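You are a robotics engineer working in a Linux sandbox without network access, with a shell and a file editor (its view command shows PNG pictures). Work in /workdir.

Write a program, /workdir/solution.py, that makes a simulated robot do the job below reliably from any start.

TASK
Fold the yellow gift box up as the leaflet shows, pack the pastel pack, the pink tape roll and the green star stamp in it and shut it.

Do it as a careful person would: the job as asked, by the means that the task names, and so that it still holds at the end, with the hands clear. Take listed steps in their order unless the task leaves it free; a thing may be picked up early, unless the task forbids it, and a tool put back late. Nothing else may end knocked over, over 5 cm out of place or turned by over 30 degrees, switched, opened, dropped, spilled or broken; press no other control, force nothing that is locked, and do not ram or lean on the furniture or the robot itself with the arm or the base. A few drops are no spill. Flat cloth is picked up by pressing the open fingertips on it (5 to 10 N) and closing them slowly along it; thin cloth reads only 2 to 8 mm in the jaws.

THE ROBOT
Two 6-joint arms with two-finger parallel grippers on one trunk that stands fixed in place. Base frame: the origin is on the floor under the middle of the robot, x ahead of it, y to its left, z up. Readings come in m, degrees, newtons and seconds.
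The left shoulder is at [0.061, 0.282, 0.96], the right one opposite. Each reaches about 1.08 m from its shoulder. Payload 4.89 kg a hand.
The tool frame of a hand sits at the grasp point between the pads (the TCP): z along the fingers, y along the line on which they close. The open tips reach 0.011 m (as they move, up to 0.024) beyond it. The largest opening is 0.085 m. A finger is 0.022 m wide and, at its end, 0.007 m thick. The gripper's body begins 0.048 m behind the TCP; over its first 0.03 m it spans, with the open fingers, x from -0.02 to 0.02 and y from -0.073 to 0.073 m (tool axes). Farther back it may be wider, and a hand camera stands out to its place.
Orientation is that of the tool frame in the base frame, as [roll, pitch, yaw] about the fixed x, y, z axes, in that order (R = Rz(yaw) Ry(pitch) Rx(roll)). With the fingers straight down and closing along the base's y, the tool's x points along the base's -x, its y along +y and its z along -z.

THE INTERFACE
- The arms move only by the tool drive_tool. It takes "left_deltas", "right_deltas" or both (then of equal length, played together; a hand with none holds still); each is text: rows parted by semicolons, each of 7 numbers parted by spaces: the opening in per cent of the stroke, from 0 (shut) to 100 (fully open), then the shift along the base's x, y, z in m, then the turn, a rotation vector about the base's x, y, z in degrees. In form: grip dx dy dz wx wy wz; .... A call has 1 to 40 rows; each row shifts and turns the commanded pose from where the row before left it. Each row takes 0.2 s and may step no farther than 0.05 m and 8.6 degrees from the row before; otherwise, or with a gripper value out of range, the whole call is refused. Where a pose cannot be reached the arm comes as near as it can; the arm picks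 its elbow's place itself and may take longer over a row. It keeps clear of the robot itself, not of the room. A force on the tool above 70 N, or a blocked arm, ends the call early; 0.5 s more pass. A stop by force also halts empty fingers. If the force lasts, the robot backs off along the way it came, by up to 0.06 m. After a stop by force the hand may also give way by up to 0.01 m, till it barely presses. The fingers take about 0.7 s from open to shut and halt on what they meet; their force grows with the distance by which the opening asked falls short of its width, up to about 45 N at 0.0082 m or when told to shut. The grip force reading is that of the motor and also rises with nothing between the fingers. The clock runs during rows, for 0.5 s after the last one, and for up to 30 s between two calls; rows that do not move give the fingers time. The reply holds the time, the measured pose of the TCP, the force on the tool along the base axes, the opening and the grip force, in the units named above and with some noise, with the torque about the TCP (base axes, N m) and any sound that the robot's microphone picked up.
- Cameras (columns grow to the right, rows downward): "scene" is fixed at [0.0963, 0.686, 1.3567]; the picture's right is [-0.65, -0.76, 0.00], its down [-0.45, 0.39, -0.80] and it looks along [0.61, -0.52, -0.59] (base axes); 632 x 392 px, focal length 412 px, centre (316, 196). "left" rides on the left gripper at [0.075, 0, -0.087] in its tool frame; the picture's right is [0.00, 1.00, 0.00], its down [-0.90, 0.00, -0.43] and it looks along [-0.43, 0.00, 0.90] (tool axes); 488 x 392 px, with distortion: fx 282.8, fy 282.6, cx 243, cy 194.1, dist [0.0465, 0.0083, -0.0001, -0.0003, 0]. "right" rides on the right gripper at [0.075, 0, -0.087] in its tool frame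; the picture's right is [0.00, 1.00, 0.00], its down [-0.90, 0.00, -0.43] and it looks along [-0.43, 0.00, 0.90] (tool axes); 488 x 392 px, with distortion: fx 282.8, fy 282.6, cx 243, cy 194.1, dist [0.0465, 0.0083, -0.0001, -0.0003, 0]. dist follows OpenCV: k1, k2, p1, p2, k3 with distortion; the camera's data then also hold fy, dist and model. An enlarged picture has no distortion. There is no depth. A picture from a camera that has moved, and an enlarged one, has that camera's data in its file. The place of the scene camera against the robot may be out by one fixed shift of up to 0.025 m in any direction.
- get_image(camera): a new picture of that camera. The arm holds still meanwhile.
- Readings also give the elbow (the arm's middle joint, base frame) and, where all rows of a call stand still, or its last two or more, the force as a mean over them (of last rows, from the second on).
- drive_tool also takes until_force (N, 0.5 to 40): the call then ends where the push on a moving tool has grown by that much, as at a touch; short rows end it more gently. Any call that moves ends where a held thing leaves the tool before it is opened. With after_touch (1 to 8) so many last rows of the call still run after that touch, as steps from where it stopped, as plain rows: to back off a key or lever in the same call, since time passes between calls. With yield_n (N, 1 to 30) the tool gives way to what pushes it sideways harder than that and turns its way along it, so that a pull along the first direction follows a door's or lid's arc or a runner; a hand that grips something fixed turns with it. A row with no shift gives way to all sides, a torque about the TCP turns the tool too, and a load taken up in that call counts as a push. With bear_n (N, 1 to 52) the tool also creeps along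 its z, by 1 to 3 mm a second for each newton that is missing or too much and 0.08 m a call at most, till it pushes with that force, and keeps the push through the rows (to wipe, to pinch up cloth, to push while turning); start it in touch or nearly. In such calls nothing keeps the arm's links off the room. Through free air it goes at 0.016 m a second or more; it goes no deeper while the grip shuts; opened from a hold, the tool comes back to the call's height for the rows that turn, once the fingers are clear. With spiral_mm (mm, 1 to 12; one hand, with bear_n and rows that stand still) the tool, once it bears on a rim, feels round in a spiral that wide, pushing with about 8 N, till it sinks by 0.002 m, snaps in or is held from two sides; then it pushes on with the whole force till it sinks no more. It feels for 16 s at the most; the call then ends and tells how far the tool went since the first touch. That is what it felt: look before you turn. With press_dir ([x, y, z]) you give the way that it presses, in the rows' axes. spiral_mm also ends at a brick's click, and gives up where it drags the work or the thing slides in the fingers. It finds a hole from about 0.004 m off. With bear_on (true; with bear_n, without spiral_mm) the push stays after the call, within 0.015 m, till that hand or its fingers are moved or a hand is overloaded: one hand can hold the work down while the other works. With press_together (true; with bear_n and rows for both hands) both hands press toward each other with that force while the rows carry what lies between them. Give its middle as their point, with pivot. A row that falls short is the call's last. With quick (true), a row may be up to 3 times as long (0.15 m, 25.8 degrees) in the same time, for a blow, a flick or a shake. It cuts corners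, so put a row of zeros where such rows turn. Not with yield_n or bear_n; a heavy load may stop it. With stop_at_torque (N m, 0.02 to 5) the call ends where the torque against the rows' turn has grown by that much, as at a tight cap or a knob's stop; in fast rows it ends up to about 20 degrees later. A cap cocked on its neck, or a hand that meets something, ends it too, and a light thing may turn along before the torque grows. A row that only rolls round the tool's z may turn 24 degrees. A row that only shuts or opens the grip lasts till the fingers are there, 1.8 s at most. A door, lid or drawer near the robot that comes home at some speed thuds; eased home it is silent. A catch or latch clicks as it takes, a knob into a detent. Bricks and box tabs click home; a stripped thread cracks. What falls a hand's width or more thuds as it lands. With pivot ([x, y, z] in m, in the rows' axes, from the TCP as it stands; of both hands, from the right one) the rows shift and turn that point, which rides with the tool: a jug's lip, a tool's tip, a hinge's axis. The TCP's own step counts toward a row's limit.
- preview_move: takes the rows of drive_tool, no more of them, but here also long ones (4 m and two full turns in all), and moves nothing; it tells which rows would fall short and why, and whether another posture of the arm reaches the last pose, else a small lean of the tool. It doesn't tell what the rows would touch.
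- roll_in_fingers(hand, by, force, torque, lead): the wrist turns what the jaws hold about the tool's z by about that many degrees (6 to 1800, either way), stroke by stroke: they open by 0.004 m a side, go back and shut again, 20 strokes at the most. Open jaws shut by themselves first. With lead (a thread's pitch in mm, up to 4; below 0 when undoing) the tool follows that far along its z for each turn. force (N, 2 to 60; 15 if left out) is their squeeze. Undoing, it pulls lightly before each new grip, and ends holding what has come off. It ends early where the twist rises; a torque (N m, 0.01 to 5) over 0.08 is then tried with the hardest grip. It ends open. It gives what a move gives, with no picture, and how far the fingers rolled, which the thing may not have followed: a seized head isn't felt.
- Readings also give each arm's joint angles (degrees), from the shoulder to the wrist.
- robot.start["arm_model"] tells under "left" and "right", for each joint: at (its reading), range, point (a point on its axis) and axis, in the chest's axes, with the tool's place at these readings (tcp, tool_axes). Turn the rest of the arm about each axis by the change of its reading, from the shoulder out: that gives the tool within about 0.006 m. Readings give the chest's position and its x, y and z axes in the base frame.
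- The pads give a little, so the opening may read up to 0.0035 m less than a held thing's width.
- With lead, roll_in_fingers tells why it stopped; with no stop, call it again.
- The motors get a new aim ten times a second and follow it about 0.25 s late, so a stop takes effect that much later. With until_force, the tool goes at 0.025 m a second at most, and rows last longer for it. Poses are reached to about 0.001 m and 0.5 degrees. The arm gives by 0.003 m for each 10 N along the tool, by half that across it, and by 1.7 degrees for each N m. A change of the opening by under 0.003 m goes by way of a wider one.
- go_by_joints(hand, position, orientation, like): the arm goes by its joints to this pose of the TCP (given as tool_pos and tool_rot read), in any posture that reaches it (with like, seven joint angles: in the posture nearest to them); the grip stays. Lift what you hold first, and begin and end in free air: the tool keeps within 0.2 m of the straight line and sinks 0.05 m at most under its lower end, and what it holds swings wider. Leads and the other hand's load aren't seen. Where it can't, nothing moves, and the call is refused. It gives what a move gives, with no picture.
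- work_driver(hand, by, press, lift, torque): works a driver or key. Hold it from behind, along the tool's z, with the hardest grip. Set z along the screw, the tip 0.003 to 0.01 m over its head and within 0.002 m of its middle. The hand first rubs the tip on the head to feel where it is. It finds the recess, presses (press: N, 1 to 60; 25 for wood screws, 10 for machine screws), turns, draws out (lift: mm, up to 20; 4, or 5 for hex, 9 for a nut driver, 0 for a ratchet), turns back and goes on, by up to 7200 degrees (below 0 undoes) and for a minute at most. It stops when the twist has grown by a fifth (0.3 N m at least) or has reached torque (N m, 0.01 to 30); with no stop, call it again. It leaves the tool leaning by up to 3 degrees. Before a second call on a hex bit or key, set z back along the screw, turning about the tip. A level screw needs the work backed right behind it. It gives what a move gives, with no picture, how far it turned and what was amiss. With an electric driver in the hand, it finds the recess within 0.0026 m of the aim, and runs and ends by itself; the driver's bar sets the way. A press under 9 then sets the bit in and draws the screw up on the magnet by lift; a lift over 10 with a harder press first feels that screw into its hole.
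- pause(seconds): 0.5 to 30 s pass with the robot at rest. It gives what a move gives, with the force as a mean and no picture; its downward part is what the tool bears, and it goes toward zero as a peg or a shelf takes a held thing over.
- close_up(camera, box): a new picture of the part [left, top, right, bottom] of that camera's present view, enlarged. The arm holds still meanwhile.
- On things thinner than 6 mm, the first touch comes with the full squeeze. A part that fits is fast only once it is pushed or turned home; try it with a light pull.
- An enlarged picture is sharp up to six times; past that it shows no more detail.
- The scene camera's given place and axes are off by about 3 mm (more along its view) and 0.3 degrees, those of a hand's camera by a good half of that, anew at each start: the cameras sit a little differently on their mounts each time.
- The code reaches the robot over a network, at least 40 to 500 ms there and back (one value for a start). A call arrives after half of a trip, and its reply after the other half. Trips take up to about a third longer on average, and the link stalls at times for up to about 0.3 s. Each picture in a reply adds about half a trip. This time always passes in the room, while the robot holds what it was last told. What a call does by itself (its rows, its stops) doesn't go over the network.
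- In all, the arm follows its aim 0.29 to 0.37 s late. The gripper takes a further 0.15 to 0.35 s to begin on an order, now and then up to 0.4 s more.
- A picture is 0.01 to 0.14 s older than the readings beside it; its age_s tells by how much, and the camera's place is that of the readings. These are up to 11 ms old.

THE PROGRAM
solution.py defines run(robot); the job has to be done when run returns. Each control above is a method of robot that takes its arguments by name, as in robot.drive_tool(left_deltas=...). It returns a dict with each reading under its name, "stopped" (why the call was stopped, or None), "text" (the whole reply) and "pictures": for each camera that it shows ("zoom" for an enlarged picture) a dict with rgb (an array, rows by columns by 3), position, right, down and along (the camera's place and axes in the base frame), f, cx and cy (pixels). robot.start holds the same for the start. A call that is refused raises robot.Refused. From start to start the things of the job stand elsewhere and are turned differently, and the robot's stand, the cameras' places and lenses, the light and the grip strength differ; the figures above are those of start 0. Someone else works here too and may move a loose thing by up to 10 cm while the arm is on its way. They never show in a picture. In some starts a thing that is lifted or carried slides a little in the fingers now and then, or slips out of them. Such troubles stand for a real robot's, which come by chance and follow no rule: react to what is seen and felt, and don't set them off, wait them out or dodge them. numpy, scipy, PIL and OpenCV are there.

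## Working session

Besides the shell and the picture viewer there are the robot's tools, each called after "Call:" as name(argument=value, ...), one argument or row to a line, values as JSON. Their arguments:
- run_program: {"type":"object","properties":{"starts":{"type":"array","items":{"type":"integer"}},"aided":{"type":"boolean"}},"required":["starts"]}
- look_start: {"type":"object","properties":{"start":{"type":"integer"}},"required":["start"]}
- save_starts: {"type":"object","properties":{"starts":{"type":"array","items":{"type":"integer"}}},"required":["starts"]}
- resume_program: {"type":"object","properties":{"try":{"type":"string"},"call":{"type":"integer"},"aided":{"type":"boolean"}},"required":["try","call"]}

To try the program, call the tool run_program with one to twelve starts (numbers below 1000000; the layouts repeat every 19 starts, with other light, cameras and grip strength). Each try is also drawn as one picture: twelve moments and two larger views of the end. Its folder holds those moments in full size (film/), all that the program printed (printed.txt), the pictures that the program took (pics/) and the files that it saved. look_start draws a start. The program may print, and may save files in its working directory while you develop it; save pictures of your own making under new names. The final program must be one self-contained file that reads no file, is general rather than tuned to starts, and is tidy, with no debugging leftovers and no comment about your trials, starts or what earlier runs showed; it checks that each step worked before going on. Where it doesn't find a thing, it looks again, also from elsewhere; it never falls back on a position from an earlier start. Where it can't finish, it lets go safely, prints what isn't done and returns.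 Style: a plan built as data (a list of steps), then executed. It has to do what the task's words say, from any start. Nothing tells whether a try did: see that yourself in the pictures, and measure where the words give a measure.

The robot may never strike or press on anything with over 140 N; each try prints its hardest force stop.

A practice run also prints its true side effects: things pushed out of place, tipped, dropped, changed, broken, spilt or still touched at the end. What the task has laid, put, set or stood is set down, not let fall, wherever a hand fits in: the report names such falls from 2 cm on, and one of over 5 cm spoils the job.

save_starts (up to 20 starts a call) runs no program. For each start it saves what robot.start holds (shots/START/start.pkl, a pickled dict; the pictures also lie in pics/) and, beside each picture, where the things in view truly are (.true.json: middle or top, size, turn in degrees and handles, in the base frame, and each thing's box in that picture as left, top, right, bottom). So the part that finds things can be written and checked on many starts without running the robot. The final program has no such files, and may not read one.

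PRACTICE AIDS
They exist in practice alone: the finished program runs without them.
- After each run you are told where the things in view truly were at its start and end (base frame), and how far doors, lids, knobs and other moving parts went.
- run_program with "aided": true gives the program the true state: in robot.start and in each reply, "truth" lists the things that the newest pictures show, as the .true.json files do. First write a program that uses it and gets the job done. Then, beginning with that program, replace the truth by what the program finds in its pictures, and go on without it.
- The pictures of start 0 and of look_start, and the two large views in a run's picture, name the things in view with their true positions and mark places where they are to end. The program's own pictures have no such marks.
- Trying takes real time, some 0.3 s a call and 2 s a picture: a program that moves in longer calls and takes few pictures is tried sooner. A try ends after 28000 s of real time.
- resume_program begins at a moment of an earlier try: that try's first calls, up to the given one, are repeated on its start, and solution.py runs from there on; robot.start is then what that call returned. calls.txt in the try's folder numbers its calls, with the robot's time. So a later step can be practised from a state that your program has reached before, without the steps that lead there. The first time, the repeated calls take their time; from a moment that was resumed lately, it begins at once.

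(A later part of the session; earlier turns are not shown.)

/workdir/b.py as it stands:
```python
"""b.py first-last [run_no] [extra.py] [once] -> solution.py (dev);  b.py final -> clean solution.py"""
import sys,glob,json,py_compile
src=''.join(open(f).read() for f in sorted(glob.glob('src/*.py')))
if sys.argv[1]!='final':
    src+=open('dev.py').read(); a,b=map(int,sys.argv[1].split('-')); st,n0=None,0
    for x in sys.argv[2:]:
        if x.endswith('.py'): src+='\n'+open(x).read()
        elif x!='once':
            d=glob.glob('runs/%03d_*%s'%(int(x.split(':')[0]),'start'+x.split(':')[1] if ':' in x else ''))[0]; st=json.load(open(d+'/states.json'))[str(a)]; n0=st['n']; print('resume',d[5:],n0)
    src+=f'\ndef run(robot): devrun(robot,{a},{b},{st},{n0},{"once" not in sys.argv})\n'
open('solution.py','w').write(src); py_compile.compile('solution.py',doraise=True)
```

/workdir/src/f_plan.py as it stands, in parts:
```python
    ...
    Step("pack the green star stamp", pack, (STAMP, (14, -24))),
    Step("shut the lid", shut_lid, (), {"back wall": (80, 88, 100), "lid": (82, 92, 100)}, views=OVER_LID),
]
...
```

```bash
cd /workdir; cat runs/056_start86/log.txt | cut -c1-200
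```

```text
== 19 shut the lid #230 t0
> look l moved0.7 152/0.82 155/0.91 #231 err[-1.2 1.2 -0] -0.2 | bw=24 fw=89 iw=91 nbe=92 nwg=94 ns=90 l=5 lf=78 fbe=93 fs=89 wt=88
#233 t637 r[-0.4 -92.5 18.7] F[-0 0 0] w9.3
#234 t638 r[-0.4 -92.5 18.7] F[-1 -0 0] w9.3
#237 t647 r[-0.1 -94.4 53.8] F[-5 -2 20] w0.0
#240 t662 l[-0.5 32.5 89.5] F[0 2 2] w0.2
Trouble in 'shut the lid': a wing caught on a side wall
#244 t671 r[1.3 -94.9 53.2] F[-4 -1 20] w0.0
> look l moved5.1 183/0.61 51/0.25 190/0.75 189/0.76 #248 err[-0.6 -5.6 -0] -0.0 bw~59 l~9 | bw=43 nfe=90 l=29 fwg=99
== 19 shut the lid #248 t678
> look l moved0.2 192/0.74 193/0.75 #249 err[-0.5 -5.5 -0] -0.0 bw~59 l~9 | bw=43 l=29
#251 t691 r[0 -92.4 16.9] F[0 -0 0] w9.4
#252 t693 r[0 -92.4 16.9] F[0 1 -0] w9.4
#255 t702 r[-0.9 -95.1 53.6] F[-7 -1 24] w0.2
#258 t716 l[0.4 32.5 88.6] F[0 1 1] w0.2
#259 t717 l[0.7 17.5 85.2] F[0 2 1] w0.2
#260 t719 r[0.2 -95.2 53.3] F[-5 -3 23] w0.2
#261 t721 l[1.1 12.1 67.9] F[-1 3 3] w0.2
#263 t726 l[1.5 10.8 53.4] F[-4 0 18] w0.2
Trouble in 'shut the lid': the lid did not go down
#265 t733 l[1.7 11 53.4] F[-1 1 16] w0.2
> look l moved4.7 320/0.90 #272 err[-1.6 1.7 -0] -0.2 bw~88 l~99 | bw=88 iw=93 l=94 lf=86 fbe=90 wt=86
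== 19 shut the lid #272 t748
> look l moved0.3 269/0.88 #273 err[-1.5 1.8 -0] -0.2 bw~88 l~100 | bw=88 l=94
#275 t756 l[0.2 9 53.2] F[-2 -0 10] w0.2
> look l moved0.4 312/0.87 #279 err[-1.4 1.5 -0] -0.2 bw~88 l~92 | bw=88 nbe=90 l=94
> end #281 err[-1.4 1.5 -0] -0.2 l~92 bw~88 | bw=88 l=94
SUMMARY t788 rt251 ["'shut lid': a wing caught on a side wall", "'shut lid': lid did not go down"]
```

```bash
cd /workdir; sed -i 's/{"back wall": (80, 88, 100), "lid": (82, 92, 100)}/{"back wall": (80, 88, 115), "lid": (82, 92, 115)}/' src/f_plan.py; python3 b.py final; tail -50 solution.py | grep -n "shut the lid"; python3 -m pyflakes solution.py 2>&1 | head; mkdir -p bak/057; cp src/*.py solution.py bak/057/
```

```text
13:    Step("shut the lid", shut_lid, (), {"back wall": (80, 88, 115), "lid": (82, 92, 115)}, views=OVER_LID),
python3.13: No module named pyflakes
```

Call:
run_program(
  starts=[119,120,121,122,123,124,125,126,127,128,129,130],
)

```text
start 119: the program ran to its end; ended at 617 s after 237 calls; force stops 0; side effects: none; picture: runs/057_start119/film.png
truly, at the start (base frame, m): yellow gift box middle [0.68, 0.185, 0.741], turned 0.0 degrees; pastel pack middle [0.695, -0.135, 0.754], turned 87.0 degrees; yellow gift box inside top [0.68, 0.187, 0.743], turned 0.0 degrees; pink tape roll middle [0.787, -0.13, 0.754], turned 81.0 degrees; green star stamp middle [0.843, -0.177, 0.755], turned 69.0 degrees; yellow gift box left back ear middle [0.553, 0.307, 0.741], turned to 0.0 degrees (shut 90.0, open 0.0); yellow gift box left side middle [0.553, 0.186, 0.741], turned to 0.0 degrees (shut 90.0, open 0.0); yellow gift box back wall middle [0.68, 0.308, 0.741], turned to -0.0 degrees (shut 90.0, open 0.0); yellow gift box left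 lid wing middle [0.563, 0.428, 0.741], turned to 0.0 degrees (shut 90.0, open 0.0); wooden board middle [0.759, -0.145, 0.745], turned 81.0 degrees; yellow gift box lid middle [0.68, 0.425, 0.741], turned to 0.0 degrees (shut 90.0, open 0.0); yellow gift box left front ear middle [0.553, 0.063, 0.741], turned to -0.0 degrees (shut 90.0, open 0.0); yellow gift box inner wall middle [0.68, 0.006, 0.741], turned to 0.0 degrees (shut 90.0, open 0.0); yellow gift box wall top middle [0.68, 0.034, 0.741], turned to -0.0 degrees (shut 90.0, open 0.0); yellow gift box front wall middle [0.68, 0.063, 0.741], turned to -0.0 degrees (shut 90.0, open 0.0); yellow gift box right back ear middle [0.807, 0.307, 0.741], turned to 0.0 degrees (shut 90.0, open 0.0)
truly, at the end (base frame, m): yellow gift box middle [0.627, 0.182, 0.741], turned 13.0 degrees; yellow gift box wall top middle [0.649, 0.091, 0.793], turned to 83.4 degrees (shut 90.0, open 0.0); yellow gift box lid flap middle [0.647, 0.099, 0.772], turned to 87.5 degrees (shut 90.0, open 0.0); yellow gift box front wall middle [0.65, 0.087, 0.767], turned to 89.5 degrees (shut 90.0, open 0.0); yellow gift box inner wall middle [0.648, 0.094, 0.768], turned to 95.7 degrees (shut 90.0, open 0.0); yellow gift box left front ear middle [0.579, 0.074, 0.767], turned to 89.6 degrees (shut 90.0, open 0.0); yellow gift box lid middle [0.625, 0.188, 0.793], turned to 92.2 degrees (shut 90.0, open 0.0); yellow gift box left lid wing middle [0.532, 0.162, 0.773], turned to 89.9 degrees (shut 90.0, open 0.0); yellow gift box right lid wing middle [0.719, 0.207, 0.773], turned to 94.9 degrees (shut 90.0, open 0.0); yellow gift box left side middle [0.528, 0.158, 0.767], turned to 89.8 degrees (shut 90.0, open 0.0); yellow gift box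 right side middle [0.726, 0.205, 0.767], turned to 89.6 degrees (shut 90.0, open 0.0); yellow gift box back wall middle [0.604, 0.277, 0.767], turned to 87.6 degrees (shut 90.0, open 0.0); wooden board middle [0.759, -0.145, 0.745], turned 81.0 degrees; leaflet middle [0.996, 0.254, 0.873], turned -94.0 degrees
truly, parts that move: yellow gift box left back ear turns from 90 (shut) to 0 (open) degrees: 0 at the start, -53.6 to 157 on the way, 90.2 at the end; yellow gift box left side turns from 90 (shut) to 0 (open) degrees: 0 at the start, 0 to 153.3 on the way, 89.8 at the end; yellow gift box back wall turns from 90 (shut) to 0 (open) degrees: -0 at the start, -0.2 to 90.6 on the way, 87.6 at the end; yellow gift box left lid wing turns from 90 (shut) to 0 (open) degrees: 0 at the start, -0.5 to 159.4 on the way, 89.9 at the end; yellow gift box lid turns from 90 (shut) to 0 (open) degrees: 0 at the start, -1.4 to 92.2 on the way, 92.2 at the end; yellow gift box left front ear turns from 90 (shut) to 0 (open) degrees: -0 at the start, -53.6 to 155.6 on the way, 89.6 at the end; yellow gift box inner wall turns from 90 (shut) to 0 (open) degrees: 0 at the start, 0 to 111 on the way, 95.7 at the end; yellow gift box wall top turns from 90 (shut) to 0 (open) degrees: -0 at the start, -0 to 97.2 on the way, 83.4 at the end
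The box is folded, packed and shut.

start 120: the program ran to its end; ended at 582 s after 239 calls; force stops 0; side effects: none; picture: runs/057_start120/film.png
truly, at the start (base frame, m): yellow gift box middle [0.774, 0.257, 0.741], turned -18.0 degrees; pastel pack middle [0.701, -0.241, 0.754], turned 174.0 degrees; yellow gift box inside top [0.775, 0.259, 0.743], turned -18.0 degrees; pink tape roll middle [0.699, -0.149, 0.754], turned 168.0 degrees; green star stamp middle [0.749, -0.095, 0.755], turned 156.0 degrees; yellow face cloth middle [0.741, -0.42, 0.755]; wooden board middle [0.714, -0.177, 0.745], turned 168.0 degrees; yellow gift box left front ear middle [0.615, 0.181, 0.741], turned to -0.0 degrees (shut 90.0, open 0.0); yellow gift box left side middle [0.653, 0.297, 0.741], turned to 0.0 degrees (shut 90.0, open 0.0); yellow gift box front wall middle [0.736, 0.141, 0.741], turned to -0.0 degrees (shut 90.0, open 0.0); yellow gift box wall top middle [0.726, 0.114, 0.741], turned to -0.0 degrees (shut 90.0, open 0.0); yellow gift box inner wall middle [0.718, 0.087, 0.741], turned to 0.0 degrees (shut 90.0, open 0.0); yellow gift box left back ear middle [0.692, 0.413, 0.741], turned to 0.0 degrees (shut 90.0, open 0.0); blue face cloth middle [0.704, -0.595, 0.755]; red sock middle [0.967, -0.33, 0.744]; yellow gift box back wall middle [0.812, 0.373, 0.741], turned to -0.0 degrees (shut 90.0, open 0.0)
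truly, at the end (base frame, m): yellow gift box middle [0.714, 0.189, 0.741], turned 12.0 degrees; yellow gift box inside top [0.714, 0.19, 0.743], turned 12.0 degrees; yellow gift box wall top middle [0.734, 0.097, 0.793], turned to 86.5 degrees (shut 90.0, open 0.0); yellow gift box front wall middle [0.734, 0.094, 0.767], turned to 89.4 degrees (shut 90.0, open 0.0); yellow gift box inner wall middle [0.733, 0.101, 0.768], turned to 92.6 degrees (shut 90.0, open 0.0); yellow gift box lid flap middle [0.732, 0.105, 0.765], turned to 87.1 degrees (shut 90.0, open 0.0); yellow gift box left front ear middle [0.663, 0.082, 0.767], turned to 89.6 degrees (shut 90.0, open 0.0); yellow gift box lid middle [0.713, 0.194, 0.789], turned to 92.9 degrees (shut 90.0, open 0.0); yellow gift box left lid wing middle [0.621, 0.172, 0.769], turned to 96.1 degrees (shut 90.0, open 0.0); yellow gift box left side middle [0.615, 0.167, 0.767], turned to 89.5 degrees (shut 90.0, open 0.0); yellow gift box right lid wing middle [0.806, 0.212, 0.769], turned to 96.3 degrees (shut 90.0, open 0.0); yellow gift box right side middle [0.813, 0.21, 0.767], turned to 89.5 degrees (shut 90.0, open 0.0); yellow gift box back wall middle [0.694, 0.284, 0.767], turned to 89.1 degrees (shut 90.0, open 0.0); wooden board middle [0.714, -0.177, 0.745], turned 168.0 degrees; leaflet middle [1.073, 0.269, 0.873], turned -95.0 degrees
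truly, parts that move: yellow gift box left front ear turns from 90 (shut) to 0 (open) degrees: -0 at the start, -50.7 to 152.7 on the way, 89.6 at the end; yellow gift box left side turns from 90 (shut) to 0 (open) degrees: 0 at the start, 0 to 152.5 on the way, 89.5 at the end; yellow gift box front wall turns from 90 (shut) to 0 (open) degrees: -0 at the start, -0 to 90.6 on the way, 89.4 at the end; yellow gift box wall top turns from 90 (shut) to 0 (open) degrees: -0 at the start, -0 to 97.3 on the way, 86.5 at the end; yellow gift box inner wall turns from 90 (shut) to 0 (open) degrees: 0 at the start, 0 to 106.8 on the way, 92.6 at the end; yellow gift box left back ear turns from 90 (shut) to 0 (open) degrees: 0 at the start, -50.7 to 158.6 on the way, 90.8 at the end; yellow gift box back wall turns from 90 (shut) to 0 (open) degrees: -0 at the start, -0.1 to 90.6 on the way, 89.1 at the end; yellow gift box lid turns from 90 (shut) to 0 (open) degrees: 0 at the start, -1.3 to 92.9 on the way, 92.9 at the end
The box is folded, packed and shut.

start 121: the program ran to its end; ended at 620 s after 236 calls; force stops 0; side effects: none; picture: runs/057_start121/film.png
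truly, at the start (base frame, m): yellow gift box middle [0.807, 0.219, 0.741], turned 17.0 degrees; pastel pack middle [0.723, -0.112, 0.754], turned 8.0 degrees; yellow gift box inside top [0.806, 0.221, 0.743], turned 17.0 degrees; pink tape roll middle [0.746, -0.201, 0.754], turned 2.0 degrees; green star stamp middle [0.71, -0.265, 0.755], turned -10.0 degrees; yellow gift box left back ear middle [0.649, 0.298, 0.741], turned to 0.0 degrees (shut 90.0, open 0.0); yellow gift box left lid wing middle [0.623, 0.416, 0.741], turned to 0.0 degrees (shut 90.0, open 0.0); yellow gift box left side middle [0.685, 0.182, 0.741], turned to 0.0 degrees (shut 90.0, open 0.0); yellow gift box back wall middle [0.77, 0.336, 0.741], turned to -0.0 degrees (shut 90.0, open 0.0); yellow gift box lid middle [0.736, 0.448, 0.741], turned to 0.0 degrees (shut 90.0, open 0.0); wooden board middle [0.725, -0.177, 0.745], turned 2.0 degrees; yellow gift box lid flap middle [0.703, 0.555, 0.741], turned to 0.0 degrees (shut 90.0, open 0.0); yellow gift box left front ear middle [0.722, 0.065, 0.741], turned to -0.0 degrees (shut 90.0, open 0.0); yellow gift box right lid wing middle [0.847, 0.486, 0.741], turned to 0.0 degrees (shut 90.0, open 0.0); yellow gift box right back ear middle [0.892, 0.373, 0.741], turned to 0.0 degrees (shut 90.0, open 0.0); yellow gift box front wall middle [0.843, 0.102, 0.741], turned to -0.0 degrees (shut 90.0, open 0.0)
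truly, at the end (base frame, m): yellow gift box middle [0.716, 0.177, 0.741], turned 12.0 degrees; yellow gift box wall top middle [0.735, 0.085, 0.793], turned to 85.1 degrees (shut 90.0, open 0.0); yellow gift box lid flap middle [0.734, 0.093, 0.774], turned to 87.9 degrees (shut 90.0, open 0.0); yellow gift box front wall middle [0.736, 0.082, 0.767], turned to 89.5 degrees (shut 90.0, open 0.0); yellow gift box inner wall middle [0.735, 0.089, 0.768], turned to 94.1 degrees (shut 90.0, open 0.0); yellow gift box lid middle [0.714, 0.184, 0.794], turned to 91.7 degrees (shut 90.0, open 0.0); yellow gift box right lid wing middle [0.809, 0.2, 0.774], turned to 94.4 degrees (shut 90.0, open 0.0); yellow gift box left lid wing middle [0.622, 0.16, 0.774], turned to 93.9 degrees (shut 90.0, open 0.0); yellow gift box right side middle [0.815, 0.198, 0.767], turned to 89.5 degrees (shut 90.0, open 0.0); yellow gift box left side middle [0.617, 0.156, 0.767], turned to 89.7 degrees (shut 90.0, open 0.0); yellow gift box back wall middle [0.696, 0.272, 0.767], turned to 87.5 degrees (shut 90.0, open 0.0); wooden board middle [0.725, -0.177, 0.745], turned 2.0 degrees; leaflet middle [1.114, 0.176, 0.873], turned -84.0 degrees
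truly, parts that move: yellow gift box left back ear turns from 90 (shut) to 0 (open) degrees: 0 at the start, -45.9 to 157.4 on the way, 90 at the end; yellow gift box left lid wing turns from 90 (shut) to 0 (open) degrees: 0 at the start, 0 to 160 on the way, 93.9 at the end; yellow gift box left side turns from 90 (shut) to 0 (open) degrees: 0 at the start, 0 to 151.2 on the way, 89.7 at the end; yellow gift box back wall turns from 90 (shut) to 0 (open) degrees: -0 at the start, -0 to 90.6 on the way, 87.5 at the end; yellow gift box lid turns from 90 (shut) to 0 (open) degrees: 0 at the start, -1.3 to 91.7 on the way, 91.7 at the end; yellow gift box lid flap turns from 90 (shut) to 0 (open) degrees: 0 at the start, -5.6 to 134 on the way, 87.9 at the end; yellow gift box left front ear turns from 90 (shut) to 0 (open) degrees: -0 at the start, -46 to 150.9 on the way, 89.6 at the end; yellow gift box right lid wing turns from 90 (shut) to 0 (open) degrees: 0 at the start, 0 to 160.9 on the way, 94.4 at the end
The box is folded, packed and shut.

start 122: the program ran to its end; ended at 636 s after 235 calls; force stops 0; side effects: none; picture: runs/057_start122/film.png
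truly, at the start (base frame, m): yellow gift box middle [0.782, 0.051, 0.741], turned -19.0 degrees; pastel pack middle [0.873, -0.301, 0.754], turned -77.0 degrees; yellow gift box inside top [0.782, 0.053, 0.743], turned -19.0 degrees; pink tape roll middle [0.786, -0.332, 0.754], turned -83.0 degrees; green star stamp middle [0.719, -0.302, 0.755], turned -95.0 degrees; yellow gift box left side middle [0.662, 0.093, 0.741], turned to 0.0 degrees (shut 90.0, open 0.0); yellow gift box left front ear middle [0.621, -0.023, 0.741], turned to -0.0 degrees (shut 90.0, open 0.0); yellow gift box left back ear middle [0.702, 0.208, 0.741], turned to 0.0 degrees (shut 90.0, open 0.0); yellow gift box front wall middle [0.741, -0.064, 0.741], turned to -0.0 degrees (shut 90.0, open 0.0); yellow gift box inner wall middle [0.722, -0.118, 0.741], turned to 0.0 degrees (shut 90.0, open 0.0); yellow gift box wall top middle [0.732, -0.092, 0.741], turned to -0.0 degrees (shut 90.0, open 0.0); wooden board middle [0.809, -0.309, 0.745], turned -83.0 degrees; yellow gift box back wall middle [0.822, 0.166, 0.741], turned to -0.0 degrees (shut 90.0, open 0.0); yellow gift box left lid wing middle [0.752, 0.319, 0.741], turned to 0.0 degrees (shut 90.0, open 0.0)
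truly, at the end (base frame, m): yellow gift box middle [0.715, 0.177, 0.741], turned 13.0 degrees; yellow gift box inside top [0.714, 0.178, 0.743], turned 13.0 degrees; yellow gift box wall top middle [0.736, 0.086, 0.793], turned to 86.2 degrees (shut 90.0, open 0.0); yellow gift box lid flap middle [0.734, 0.094, 0.771], turned to 87.2 degrees (shut 90.0, open 0.0); yellow gift box front wall middle [0.736, 0.082, 0.767], turned to 89.5 degrees (shut 90.0, open 0.0); yellow gift box inner wall middle [0.735, 0.089, 0.768], turned to 93.0 degrees (shut 90.0, open 0.0); yellow gift box lid middle [0.713, 0.183, 0.792], turned to 92.5 degrees (shut 90.0, open 0.0); yellow gift box left lid wing middle [0.623, 0.159, 0.772], turned to 101.7 degrees (shut 90.0, open 0.0); yellow gift box right lid wing middle [0.804, 0.201, 0.772], turned to 101.2 degrees (shut 90.0, open 0.0); yellow gift box left side middle [0.616, 0.154, 0.767], turned to 90.6 degrees (shut 90.0, open 0.0); yellow gift box right side middle [0.814, 0.2, 0.767], turned to 89.5 degrees (shut 90.0, open 0.0); yellow gift box back wall middle [0.693, 0.272, 0.767], turned to 87.7 degrees (shut 90.0, open 0.0); leaflet middle [1.107, 0.186, 0.873], turned -94.0 degrees
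truly, parts that move: yellow gift box left side turns from 90 (shut) to 0 (open) degrees: 0 at the start, 0 to 154.6 on the way, 90.6 at the end; yellow gift box left front ear turns from 90 (shut) to 0 (open) degrees: -0 at the start, -58.2 to 153.7 on the way, 89.6 at the end; yellow gift box left back ear turns from 90 (shut) to 0 (open) degrees: 0 at the start, -58.1 to 158.8 on the way, 91.6 at the end; yellow gift box front wall turns from 90 (shut) to 0 (open) degrees: -0 at the start, -0.1 to 90.5 on the way, 89.5 at the end; yellow gift box inner wall turns from 90 (shut) to 0 (open) degrees: 0 at the start, 0 to 110.1 on the way, 93 at the end; yellow gift box wall top turns from 90 (shut) to 0 (open) degrees: -0 at the start, -0 to 97 on the way, 86.2 at the end; yellow gift box back wall turns from 90 (shut) to 0 (open) degrees: -0 at the start, -0.3 to 90.6 on the way, 87.7 at the end; yellow gift box left lid wing turns from 90 (shut) to 0 (open) degrees: 0 at the start, 0 to 172 on the way, 101.7 at the end
The box is folded, packed and shut.

start 123: the program ran to its end; ended at 607 s after 238 calls; force stops 0; side effects: none; picture: runs/057_start123/film.png
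truly, at the start (base frame, m): yellow gift box middle [0.691, 0.272, 0.741], turned 26.0 degrees; pastel pack middle [0.708, -0.095, 0.754], turned 108.0 degrees; yellow gift box inside top [0.69, 0.273, 0.743], turned 26.0 degrees; pink tape roll middle [0.792, -0.057, 0.754], turned 102.0 degrees; green star stamp middle [0.862, -0.081, 0.755], turned 90.0 degrees; yellow gift box left back ear middle [0.523, 0.325, 0.741], turned to 0.0 degrees (shut 90.0, open 0.0); yellow gift box back wall middle [0.637, 0.382, 0.741], turned to -0.0 degrees (shut 90.0, open 0.0); yellow gift box left side middle [0.577, 0.216, 0.741], turned to 0.0 degrees (shut 90.0, open 0.0); yellow gift box left lid wing middle [0.479, 0.438, 0.741], turned to 0.0 degrees (shut 90.0, open 0.0); yellow gift box lid middle [0.585, 0.486, 0.741], turned to -0.0 degrees (shut 90.0, open 0.0); yellow gift box right back ear middle [0.751, 0.437, 0.741], turned to 0.0 degrees (shut 90.0, open 0.0); yellow gift box right lid wing middle [0.689, 0.541, 0.741], turned to 0.0 degrees (shut 90.0, open 0.0); yellow gift box left front ear middle [0.631, 0.106, 0.741], turned to -0.0 degrees (shut 90.0, open 0.0); yellow gift box right side middle [0.805, 0.328, 0.741], turned to 0.0 degrees (shut 90.0, open 0.0); yellow gift box lid flap middle [0.536, 0.587, 0.741], turned to 0.0 degrees (shut 90.0, open 0.0); yellow gift box front wall middle [0.745, 0.162, 0.741], turned to -0.0 degrees (shut 90.0, open 0.0)
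truly, at the end (base frame, m): yellow gift box middle [0.647, 0.202, 0.741], turned 12.0 degrees; yellow gift box wall top middle [0.667, 0.11, 0.793], turned to 85.9 degrees (shut 90.0, open 0.0); yellow gift box lid flap middle [0.665, 0.118, 0.772], turned to 87.6 degrees (shut 90.0, open 0.0); yellow gift box front wall middle [0.667, 0.107, 0.767], turned to 89.5 degrees (shut 90.0, open 0.0); yellow gift box inner wall middle [0.666, 0.114, 0.768], turned to 93.3 degrees (shut 90.0, open 0.0); yellow gift box left front ear middle [0.596, 0.095, 0.767], turned to 89.6 degrees (shut 90.0, open 0.0); yellow gift box lid middle [0.646, 0.209, 0.793], turned to 92.1 degrees (shut 90.0, open 0.0); yellow gift box left lid wing middle [0.551, 0.185, 0.773], turned to 89.6 degrees (shut 90.0, open 0.0); yellow gift box right lid wing middle [0.739, 0.225, 0.773], turned to 96.4 degrees (shut 90.0, open 0.0); yellow gift box left side middle [0.548, 0.18, 0.767], turned to 89.8 degrees (shut 90.0, open 0.0); yellow gift box right side middle [0.747, 0.223, 0.767], turned to 89.5 degrees (shut 90.0, open 0.0); wooden board middle [0.772, -0.082, 0.745], turned 102.0 degrees; yellow gift box back wall middle [0.627, 0.297, 0.767], turned to 87.6 degrees (shut 90.0, open 0.0); leaflet middle [1.006, 0.33, 0.873], turned -84.0 degrees
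truly, parts that move: yellow gift box left back ear turns from 90 (shut) to 0 (open) degrees: 0 at the start, -54.9 to 157.2 on the way, 90.2 at the end; yellow gift box back wall turns from 90 (shut) to 0 (open) degrees: -0 at the start, -0.1 to 90.6 on the way, 87.6 at the end; yellow gift box left side turns from 90 (shut) to 0 (open) degrees: 0 at the start, 0 to 153.7 on the way, 89.8 at the end; yellow gift box left lid wing turns from 90 (shut) to 0 (open) degrees: 0 at the start, -0.2 to 157.9 on the way, 89.6 at the end; yellow gift box lid turns from 90 (shut) to 0 (open) degrees: -0 at the start, -1.3 to 92.1 on the way, 92.1 at the end; yellow gift box right back ear turns from 90 (shut) to 0 (open) degrees: 0 at the start, -30.1 to 159.3 on the way, 91.8 at the end; yellow gift box right lid wing turns from 90 (shut) to 0 (open) degrees: 0 at the start, 0 to 163.8 on the way, 96.4 at the end; yellow gift box left front ear turns from 90 (shut) to 0 (open) degrees: -0 at the start, -55 to 152.6 on the way, 89.6 at the end
The box is folded, packed and shut.

start 124: the program ran to its end; ended at 716 s after 289 calls; force stops 0; side effects: none; picture: runs/057_start124/film.png
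truly, at the start (base frame, m): yellow gift box middle [0.719, 0.244, 0.741], turned 4.0 degrees; pastel pack middle [0.668, -0.173, 0.754], turned 138.0 degrees; yellow gift box inside top [0.719, 0.246, 0.743], turned 4.0 degrees; pink tape roll middle [0.721, -0.098, 0.754], turned 132.0 degrees; green star stamp middle [0.793, -0.083, 0.755], turned 120.0 degrees; yellow gift box back wall middle [0.711, 0.366, 0.741], turned to -0.0 degrees (shut 90.0, open 0.0); yellow gift box lid middle [0.703, 0.483, 0.741], turned to 0.0 degrees (shut 90.0, open 0.0); yellow gift box left back ear middle [0.584, 0.357, 0.741], turned to 0.0 degrees (shut 90.0, open 0.0); yellow gift box left lid wing middle [0.586, 0.478, 0.741], turned to 0.0 degrees (shut 90.0, open 0.0); yellow gift box right lid wing middle [0.819, 0.494, 0.741], turned to 0.0 degrees (shut 90.0, open 0.0); yellow gift box right back ear middle [0.837, 0.374, 0.741], turned to 0.0 degrees (shut 90.0, open 0.0); yellow gift box lid flap middle [0.695, 0.595, 0.741], turned to 0.0 degrees (shut 90.0, open 0.0); wooden board middle [0.716, -0.129, 0.745], turned 132.0 degrees; yellow gift box left side middle [0.592, 0.235, 0.741], turned to 0.0 degrees (shut 90.0, open 0.0); yellow gift box right side middle [0.846, 0.253, 0.741], turned to 0.0 degrees (shut 90.0, open 0.0); yellow gift box left front ear middle [0.6, 0.113, 0.741], turned to -0.0 degrees (shut 90.0, open 0.0)
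truly, at the end (base frame, m): yellow gift box wall top middle [0.692, 0.09, 0.793], turned to 83.1 degrees (shut 90.0, open 0.0); yellow gift box lid flap middle [0.69, 0.098, 0.775], turned to 88.1 degrees (shut 90.0, open 0.0); yellow gift box front wall middle [0.693, 0.087, 0.767], turned to 89.5 degrees (shut 90.0, open 0.0); yellow gift box inner wall middle [0.691, 0.093, 0.768], turned to 96.0 degrees (shut 90.0, open 0.0); yellow gift box lid middle [0.669, 0.188, 0.794], turned to 91.5 degrees (shut 90.0, open 0.0); yellow gift box left lid wing middle [0.578, 0.162, 0.774], turned to 97.0 degrees (shut 90.0, open 0.0); yellow gift box left side middle [0.572, 0.157, 0.767], turned to 90.1 degrees (shut 90.0, open 0.0); yellow gift box right lid wing middle [0.763, 0.206, 0.774], turned to 93.8 degrees (shut 90.0, open 0.0); yellow gift box right side middle [0.77, 0.204, 0.767], turned to 89.5 degrees (shut 90.0, open 0.0); wooden board middle [0.716, -0.129, 0.745], turned 132.0 degrees; yellow gift box back wall middle [0.648, 0.276, 0.767], turned to 87.5 degrees (shut 90.0, open 0.0); leaflet middle [1.078, 0.283, 0.873], turned -81.0 degrees
truly, parts that move: yellow gift box back wall turns from 90 (shut) to 0 (open) degrees: -0 at the start, -0.6 to 90.6 on the way, 87.5 at the end; yellow gift box lid turns from 90 (shut) to 0 (open) degrees: 0 at the start, -1.3 to 91.8 on the way, 91.5 at the end; yellow gift box left back ear turns from 90 (shut) to 0 (open) degrees: 0 at the start, -56.7 to 159.1 on the way, 89.8 at the end; yellow gift box left lid wing turns from 90 (shut) to 0 (open) degrees: 0 at the start, -0.3 to 163.8 on the way, 97 at the end; yellow gift box right lid wing turns from 90 (shut) to 0 (open) degrees: 0 at the start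, 0 to 158.9 on the way, 93.8 at the end; yellow gift box right back ear turns from 90 (shut) to 0 (open) degrees: 0 at the start, -39.6 to 156.4 on the way, 90.2 at the end; yellow gift box lid flap turns from 90 (shut) to 0 (open) degrees: 0 at the start, -5.7 to 135.4 on the way, 88.1 at the end; yellow gift box left side turns from 90 (shut) to 0 (open) degrees: 0 at the start, 0 to 154.2 on the way, 90.1 at the end
Trouble in 'pack the pastel pack': the pastel pack slipped out of the fingers
The box is folded, packed and shut.

start 125: the program ran to its end; ended at 606 s after 241 calls; force stops 0; side effects: none; picture: runs/057_start125/film.png
truly, at the start (base frame, m): yellow gift box middle [0.821, 0.201, 0.741], turned 1.0 degrees; pastel pack middle [0.742, -0.244, 0.754], turned -164.0 degrees; yellow gift box inside top [0.821, 0.203, 0.743], turned 1.0 degrees; pink tape roll middle [0.706, -0.159, 0.754], turned -170.0 degrees; green star stamp middle [0.732, -0.091, 0.755], turned 178.0 degrees; wooden board middle [0.73, -0.18, 0.745], turned -170.0 degrees; yellow gift box left back ear middle [0.692, 0.321, 0.741], turned to 0.0 degrees (shut 90.0, open 0.0); yellow gift box left side middle [0.693, 0.199, 0.741], turned to 0.0 degrees (shut 90.0, open 0.0); yellow gift box left lid wing middle [0.7, 0.442, 0.741], turned to 0.0 degrees (shut 90.0, open 0.0); yellow gift box left front ear middle [0.695, 0.077, 0.741], turned to -0.0 degrees (shut 90.0, open 0.0); yellow gift box back wall middle [0.819, 0.324, 0.741], turned to -0.0 degrees (shut 90.0, open 0.0); yellow face cloth middle [0.791, -0.47, 0.755]; yellow gift box inner wall middle [0.823, 0.022, 0.741], turned to 0.0 degrees (shut 90.0, open 0.0); yellow gift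 box lid middle [0.817, 0.441, 0.741], turned to 0.0 degrees (shut 90.0, open 0.0); yellow gift box wall top middle [0.823, 0.05, 0.741], turned to -0.0 degrees (shut 90.0, open 0.0); yellow gift box front wall middle [0.822, 0.079, 0.741], turned to -0.0 degrees (shut 90.0, open 0.0)
truly, at the end (base frame, m): yellow gift box middle [0.716, 0.176, 0.741], turned 12.0 degrees; yellow gift box wall top middle [0.735, 0.084, 0.793], turned to 88.3 degrees (shut 90.0, open 0.0); yellow gift box lid flap middle [0.733, 0.092, 0.772], turned to 87.5 degrees (shut 90.0, open 0.0); yellow gift box front wall middle [0.735, 0.081, 0.767], turned to 89.4 degrees (shut 90.0, open 0.0); yellow gift box inner wall middle [0.734, 0.088, 0.768], turned to 90.9 degrees (shut 90.0, open 0.0); yellow gift box lid middle [0.714, 0.183, 0.793], turned to 92.2 degrees (shut 90.0, open 0.0); yellow gift box left lid wing middle [0.624, 0.161, 0.773], turned to 100.3 degrees (shut 90.0, open 0.0); yellow gift box right lid wing middle [0.807, 0.198, 0.773], turned to 99.6 degrees (shut 90.0, open 0.0); yellow gift box left side middle [0.616, 0.155, 0.767], turned to 89.8 degrees (shut 90.0, open 0.0); yellow gift box right side middle [0.815, 0.196, 0.767], turned to 89.8 degrees (shut 90.0, open 0.0); yellow gift box back wall middle [0.696, 0.272, 0.767], turned to 87.6 degrees (shut 90.0, open 0.0); wooden board middle [0.73, -0.18, 0.745], turned -170.0 degrees; leaflet middle [1.101, 0.194, 0.873], turned -90.0 degrees
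truly, parts that move: yellow gift box left back ear turns from 90 (shut) to 0 (open) degrees: 0 at the start, -48.8 to 155.8 on the way, 89.9 at the end; yellow gift box left side turns from 90 (shut) to 0 (open) degrees: 0 at the start, 0 to 151.9 on the way, 89.8 at the end; yellow gift box left lid wing turns from 90 (shut) to 0 (open) degrees: 0 at the start, -0.3 to 168.3 on the way, 100.3 at the end; yellow gift box left front ear turns from 90 (shut) to 0 (open) degrees: -0 at the start, -48.8 to 152.3 on the way, 89.6 at the end; yellow gift box back wall turns from 90 (shut) to 0 (open) degrees: -0 at the start, -0.2 to 90.6 on the way, 87.6 at the end; yellow gift box inner wall turns from 90 (shut) to 0 (open) degrees: 0 at the start, 0 to 110.1 on the way, 90.9 at the end; yellow gift box lid turns from 90 (shut) to 0 (open) degrees: 0 at the start, -1.4 to 92.2 on the way, 92.2 at the end; yellow gift box wall top turns from 90 (shut) to 0 (open) degrees: -0 at the start, -0 to 97.4 on the way, 88.3 at the end
The box is folded, packed and shut.

start 126: the program ran to its end; ended at 615 s after 235 calls; force stops 0; side effects: none; picture: runs/057_start126/film.png
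truly, at the start (base frame, m): yellow gift box middle [0.691, 0.284, 0.741], turned 6.0 degrees; pastel pack middle [0.602, -0.055, 0.754], turned 108.0 degrees; yellow gift box inside top [0.691, 0.286, 0.743], turned 6.0 degrees; pink tape roll middle [0.685, -0.016, 0.754], turned 102.0 degrees; green star stamp middle [0.755, -0.04, 0.755], turned 90.0 degrees; yellow gift box left back ear middle [0.552, 0.392, 0.741], turned to 0.0 degrees (shut 90.0, open 0.0); yellow gift box left side middle [0.564, 0.271, 0.741], turned to 0.0 degrees (shut 90.0, open 0.0); yellow gift box left lid wing middle [0.55, 0.513, 0.741], turned to 0.0 degrees (shut 90.0, open 0.0); wooden board middle [0.665, -0.041, 0.745], turned 102.0 degrees; yellow gift box back wall middle [0.679, 0.405, 0.741], turned to -0.0 degrees (shut 90.0, open 0.0); yellow gift box left front ear middle [0.577, 0.149, 0.741], turned to -0.0 degrees (shut 90.0, open 0.0); yellow face cloth middle [0.691, -0.37, 0.755]; yellow gift box lid middle [0.667, 0.522, 0.741], turned to 0.0 degrees (shut 90.0, open 0.0); yellow gift box front wall middle [0.703, 0.162, 0.741], turned to -0.0 degrees (shut 90.0, open 0.0); yellow gift box wall top middle [0.706, 0.133, 0.741], turned to -0.0 degrees (shut 90.0, open 0.0); yellow gift box inner wall middle [0.709, 0.105, 0.741], turned to 0.0 degrees (shut 90.0, open 0.0)
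truly, at the end (base frame, m): yellow gift box middle [0.646, 0.218, 0.741], turned 12.0 degrees; yellow gift box wall top middle [0.666, 0.127, 0.793], turned to 89.0 degrees (shut 90.0, open 0.0); yellow gift box lid flap middle [0.664, 0.135, 0.773], turned to 87.9 degrees (shut 90.0, open 0.0); yellow gift box front wall middle [0.667, 0.124, 0.767], turned to 89.4 degrees (shut 90.0, open 0.0); yellow gift box inner wall middle [0.665, 0.131, 0.768], turned to 90.2 degrees (shut 90.0, open 0.0); yellow gift box lid middle [0.645, 0.225, 0.794], turned to 91.7 degrees (shut 90.0, open 0.0); yellow gift box left lid wing middle [0.554, 0.202, 0.774], turned to 100.4 degrees (shut 90.0, open 0.0); yellow gift box right lid wing middle [0.739, 0.242, 0.774], turned to 95.4 degrees (shut 90.0, open 0.0); yellow gift box right side middle [0.746, 0.24, 0.767], turned to 89.5 degrees (shut 90.0, open 0.0); yellow gift box left side middle [0.547, 0.197, 0.767], turned to 90.0 degrees (shut 90.0, open 0.0); wooden board middle [0.665, -0.041, 0.745], turned 102.0 degrees; yellow gift box back wall middle [0.626, 0.314, 0.767], turned to 87.6 degrees (shut 90.0, open 0.0); leaflet middle [1.012, 0.345, 0.873], turned -96.0 degrees
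truly, parts that move: yellow gift box left back ear turns from 90 (shut) to 0 (open) degrees: 0 at the start, -58.3 to 158.8 on the way, 90.3 at the end; yellow gift box left side turns from 90 (shut) to 0 (open) degrees: 0 at the start, 0 to 154.7 on the way, 90 at the end; yellow gift box left lid wing turns from 90 (shut) to 0 (open) degrees: 0 at the start, -0.3 to 172 on the way, 100.4 at the end; yellow gift box back wall turns from 90 (shut) to 0 (open) degrees: -0 at the start, -0.2 to 90.6 on the way, 87.6 at the end; yellow gift box left front ear turns from 90 (shut) to 0 (open) degrees: -0 at the start, -58.4 to 153.9 on the way, 89.6 at the end; yellow gift box lid turns from 90 (shut) to 0 (open) degrees: 0 at the start, -1.3 to 91.7 on the way, 91.7 at the end; yellow gift box front wall turns from 90 (shut) to 0 (open) degrees: -0 at the start, -0.1 to 90.5 on the way, 89.4 at the end; yellow gift box wall top turns from 90 (shut) to 0 (open) degrees: -0 at the start, -0 to 97.1 on the way, 89 at the end
The box is folded, packed and shut.

start 127: the program ran to its end; ended at 621 s after 235 calls; force stops 0; side effects: none; picture: runs/057_start127/film.png
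truly, at the start (base frame, m): yellow gift box middle [0.695, 0.188, 0.741], turned 1.0 degrees; pastel pack middle [0.778, -0.142, 0.754], turned 94.0 degrees; yellow gift box inside top [0.695, 0.19, 0.743], turned 1.0 degrees; pink tape roll middle [0.869, -0.124, 0.754], turned 88.0 degrees; green star stamp middle [0.931, -0.164, 0.755], turned 76.0 degrees; yellow gift box inner wall middle [0.697, 0.008, 0.741], turned to 0.0 degrees (shut 90.0, open 0.0); yellow gift box left back ear middle [0.566, 0.308, 0.741], turned to 0.0 degrees (shut 90.0, open 0.0); yellow gift box back wall middle [0.693, 0.31, 0.741], turned to -0.0 degrees (shut 90.0, open 0.0); yellow gift box left lid wing middle [0.575, 0.429, 0.741], turned to 0.0 degrees (shut 90.0, open 0.0); yellow gift box left front ear middle [0.569, 0.064, 0.741], turned to -0.0 degrees (shut 90.0, open 0.0); yellow gift box lid middle [0.692, 0.427, 0.741], turned to 0.0 degrees (shut 90.0, open 0.0); yellow gift box wall top middle [0.697, 0.037, 0.741], turned to -0.0 degrees (shut 90.0, open 0.0); yellow gift box left side middle [0.568, 0.186, 0.741], turned to -0.0 degrees (shut 90.0, open 0.0); yellow gift box front wall middle [0.696, 0.066, 0.741], turned to -0.0 degrees (shut 90.0, open 0.0); wooden board middle [0.843, -0.144, 0.745], turned 88.0 degrees; yellow gift box right back ear middle [0.82, 0.311, 0.741], turned to 0.0 degrees (shut 90.0, open 0.0)
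truly, at the end (base frame, m): yellow gift box middle [0.652, 0.18, 0.741], turned 12.0 degrees; yellow gift box wall top middle [0.671, 0.089, 0.793], turned to 87.7 degrees (shut 90.0, open 0.0); yellow gift box lid flap middle [0.67, 0.097, 0.771], turned to 87.2 degrees (shut 90.0, open 0.0); yellow gift box front wall middle [0.672, 0.086, 0.767], turned to 89.4 degrees (shut 90.0, open 0.0); yellow gift box inner wall middle [0.671, 0.093, 0.768], turned to 91.4 degrees (shut 90.0, open 0.0); yellow gift box left front ear middle [0.601, 0.074, 0.767], turned to 89.6 degrees (shut 90.0, open 0.0); yellow gift box lid middle [0.65, 0.187, 0.792], turned to 92.5 degrees (shut 90.0, open 0.0); yellow gift box left lid wing middle [0.557, 0.164, 0.772], turned to 93.6 degrees (shut 90.0, open 0.0); yellow gift box right lid wing middle [0.744, 0.204, 0.772], turned to 94.9 degrees (shut 90.0, open 0.0); yellow gift box left side middle [0.552, 0.159, 0.767], turned to 90.0 degrees (shut 90.0, open 0.0); yellow gift box right side middle [0.751, 0.202, 0.767], turned to 89.5 degrees (shut 90.0, open 0.0); yellow gift box back wall middle [0.631, 0.276, 0.767], turned to 87.6 degrees (shut 90.0, open 0.0); wooden board middle [0.843, -0.144, 0.745], turned 88.0 degrees; leaflet middle [1.048, 0.246, 0.873], turned -92.0 degrees
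truly, parts that move: yellow gift box inner wall turns from 90 (shut) to 0 (open) degrees: 0 at the start, 0 to 107.1 on the way, 91.4 at the end; yellow gift box left back ear turns from 90 (shut) to 0 (open) degrees: 0 at the start, -55.5 to 156.5 on the way, 90 at the end; yellow gift box back wall turns from 90 (shut) to 0 (open) degrees: -0 at the start, -0.2 to 90.6 on the way, 87.6 at the end; yellow gift box left lid wing turns from 90 (shut) to 0 (open) degrees: 0 at the start, -0.3 to 160.1 on the way, 93.6 at the end; yellow gift box left front ear turns from 90 (shut) to 0 (open) degrees: -0 at the start, -55.5 to 153.2 on the way, 89.6 at the end; yellow gift box lid turns from 90 (shut) to 0 (open) degrees: 0 at the start, -1.3 to 92.5 on the way, 92.5 at the end; yellow gift box wall top turns from 90 (shut) to 0 (open) degrees: -0 at the start, -0 to 97.5 on the way, 87.7 at the end; yellow gift box left side turns from 90 (shut) to 0 (open) degrees: -0 at the start, -0.1 to 153.8 on the way, 90 at the end
The box is folded, packed and shut.

start 128: the program ran to its end; ended at 600 s after 233 calls; force stops 0; side effects: none; picture: runs/057_start128/film.png
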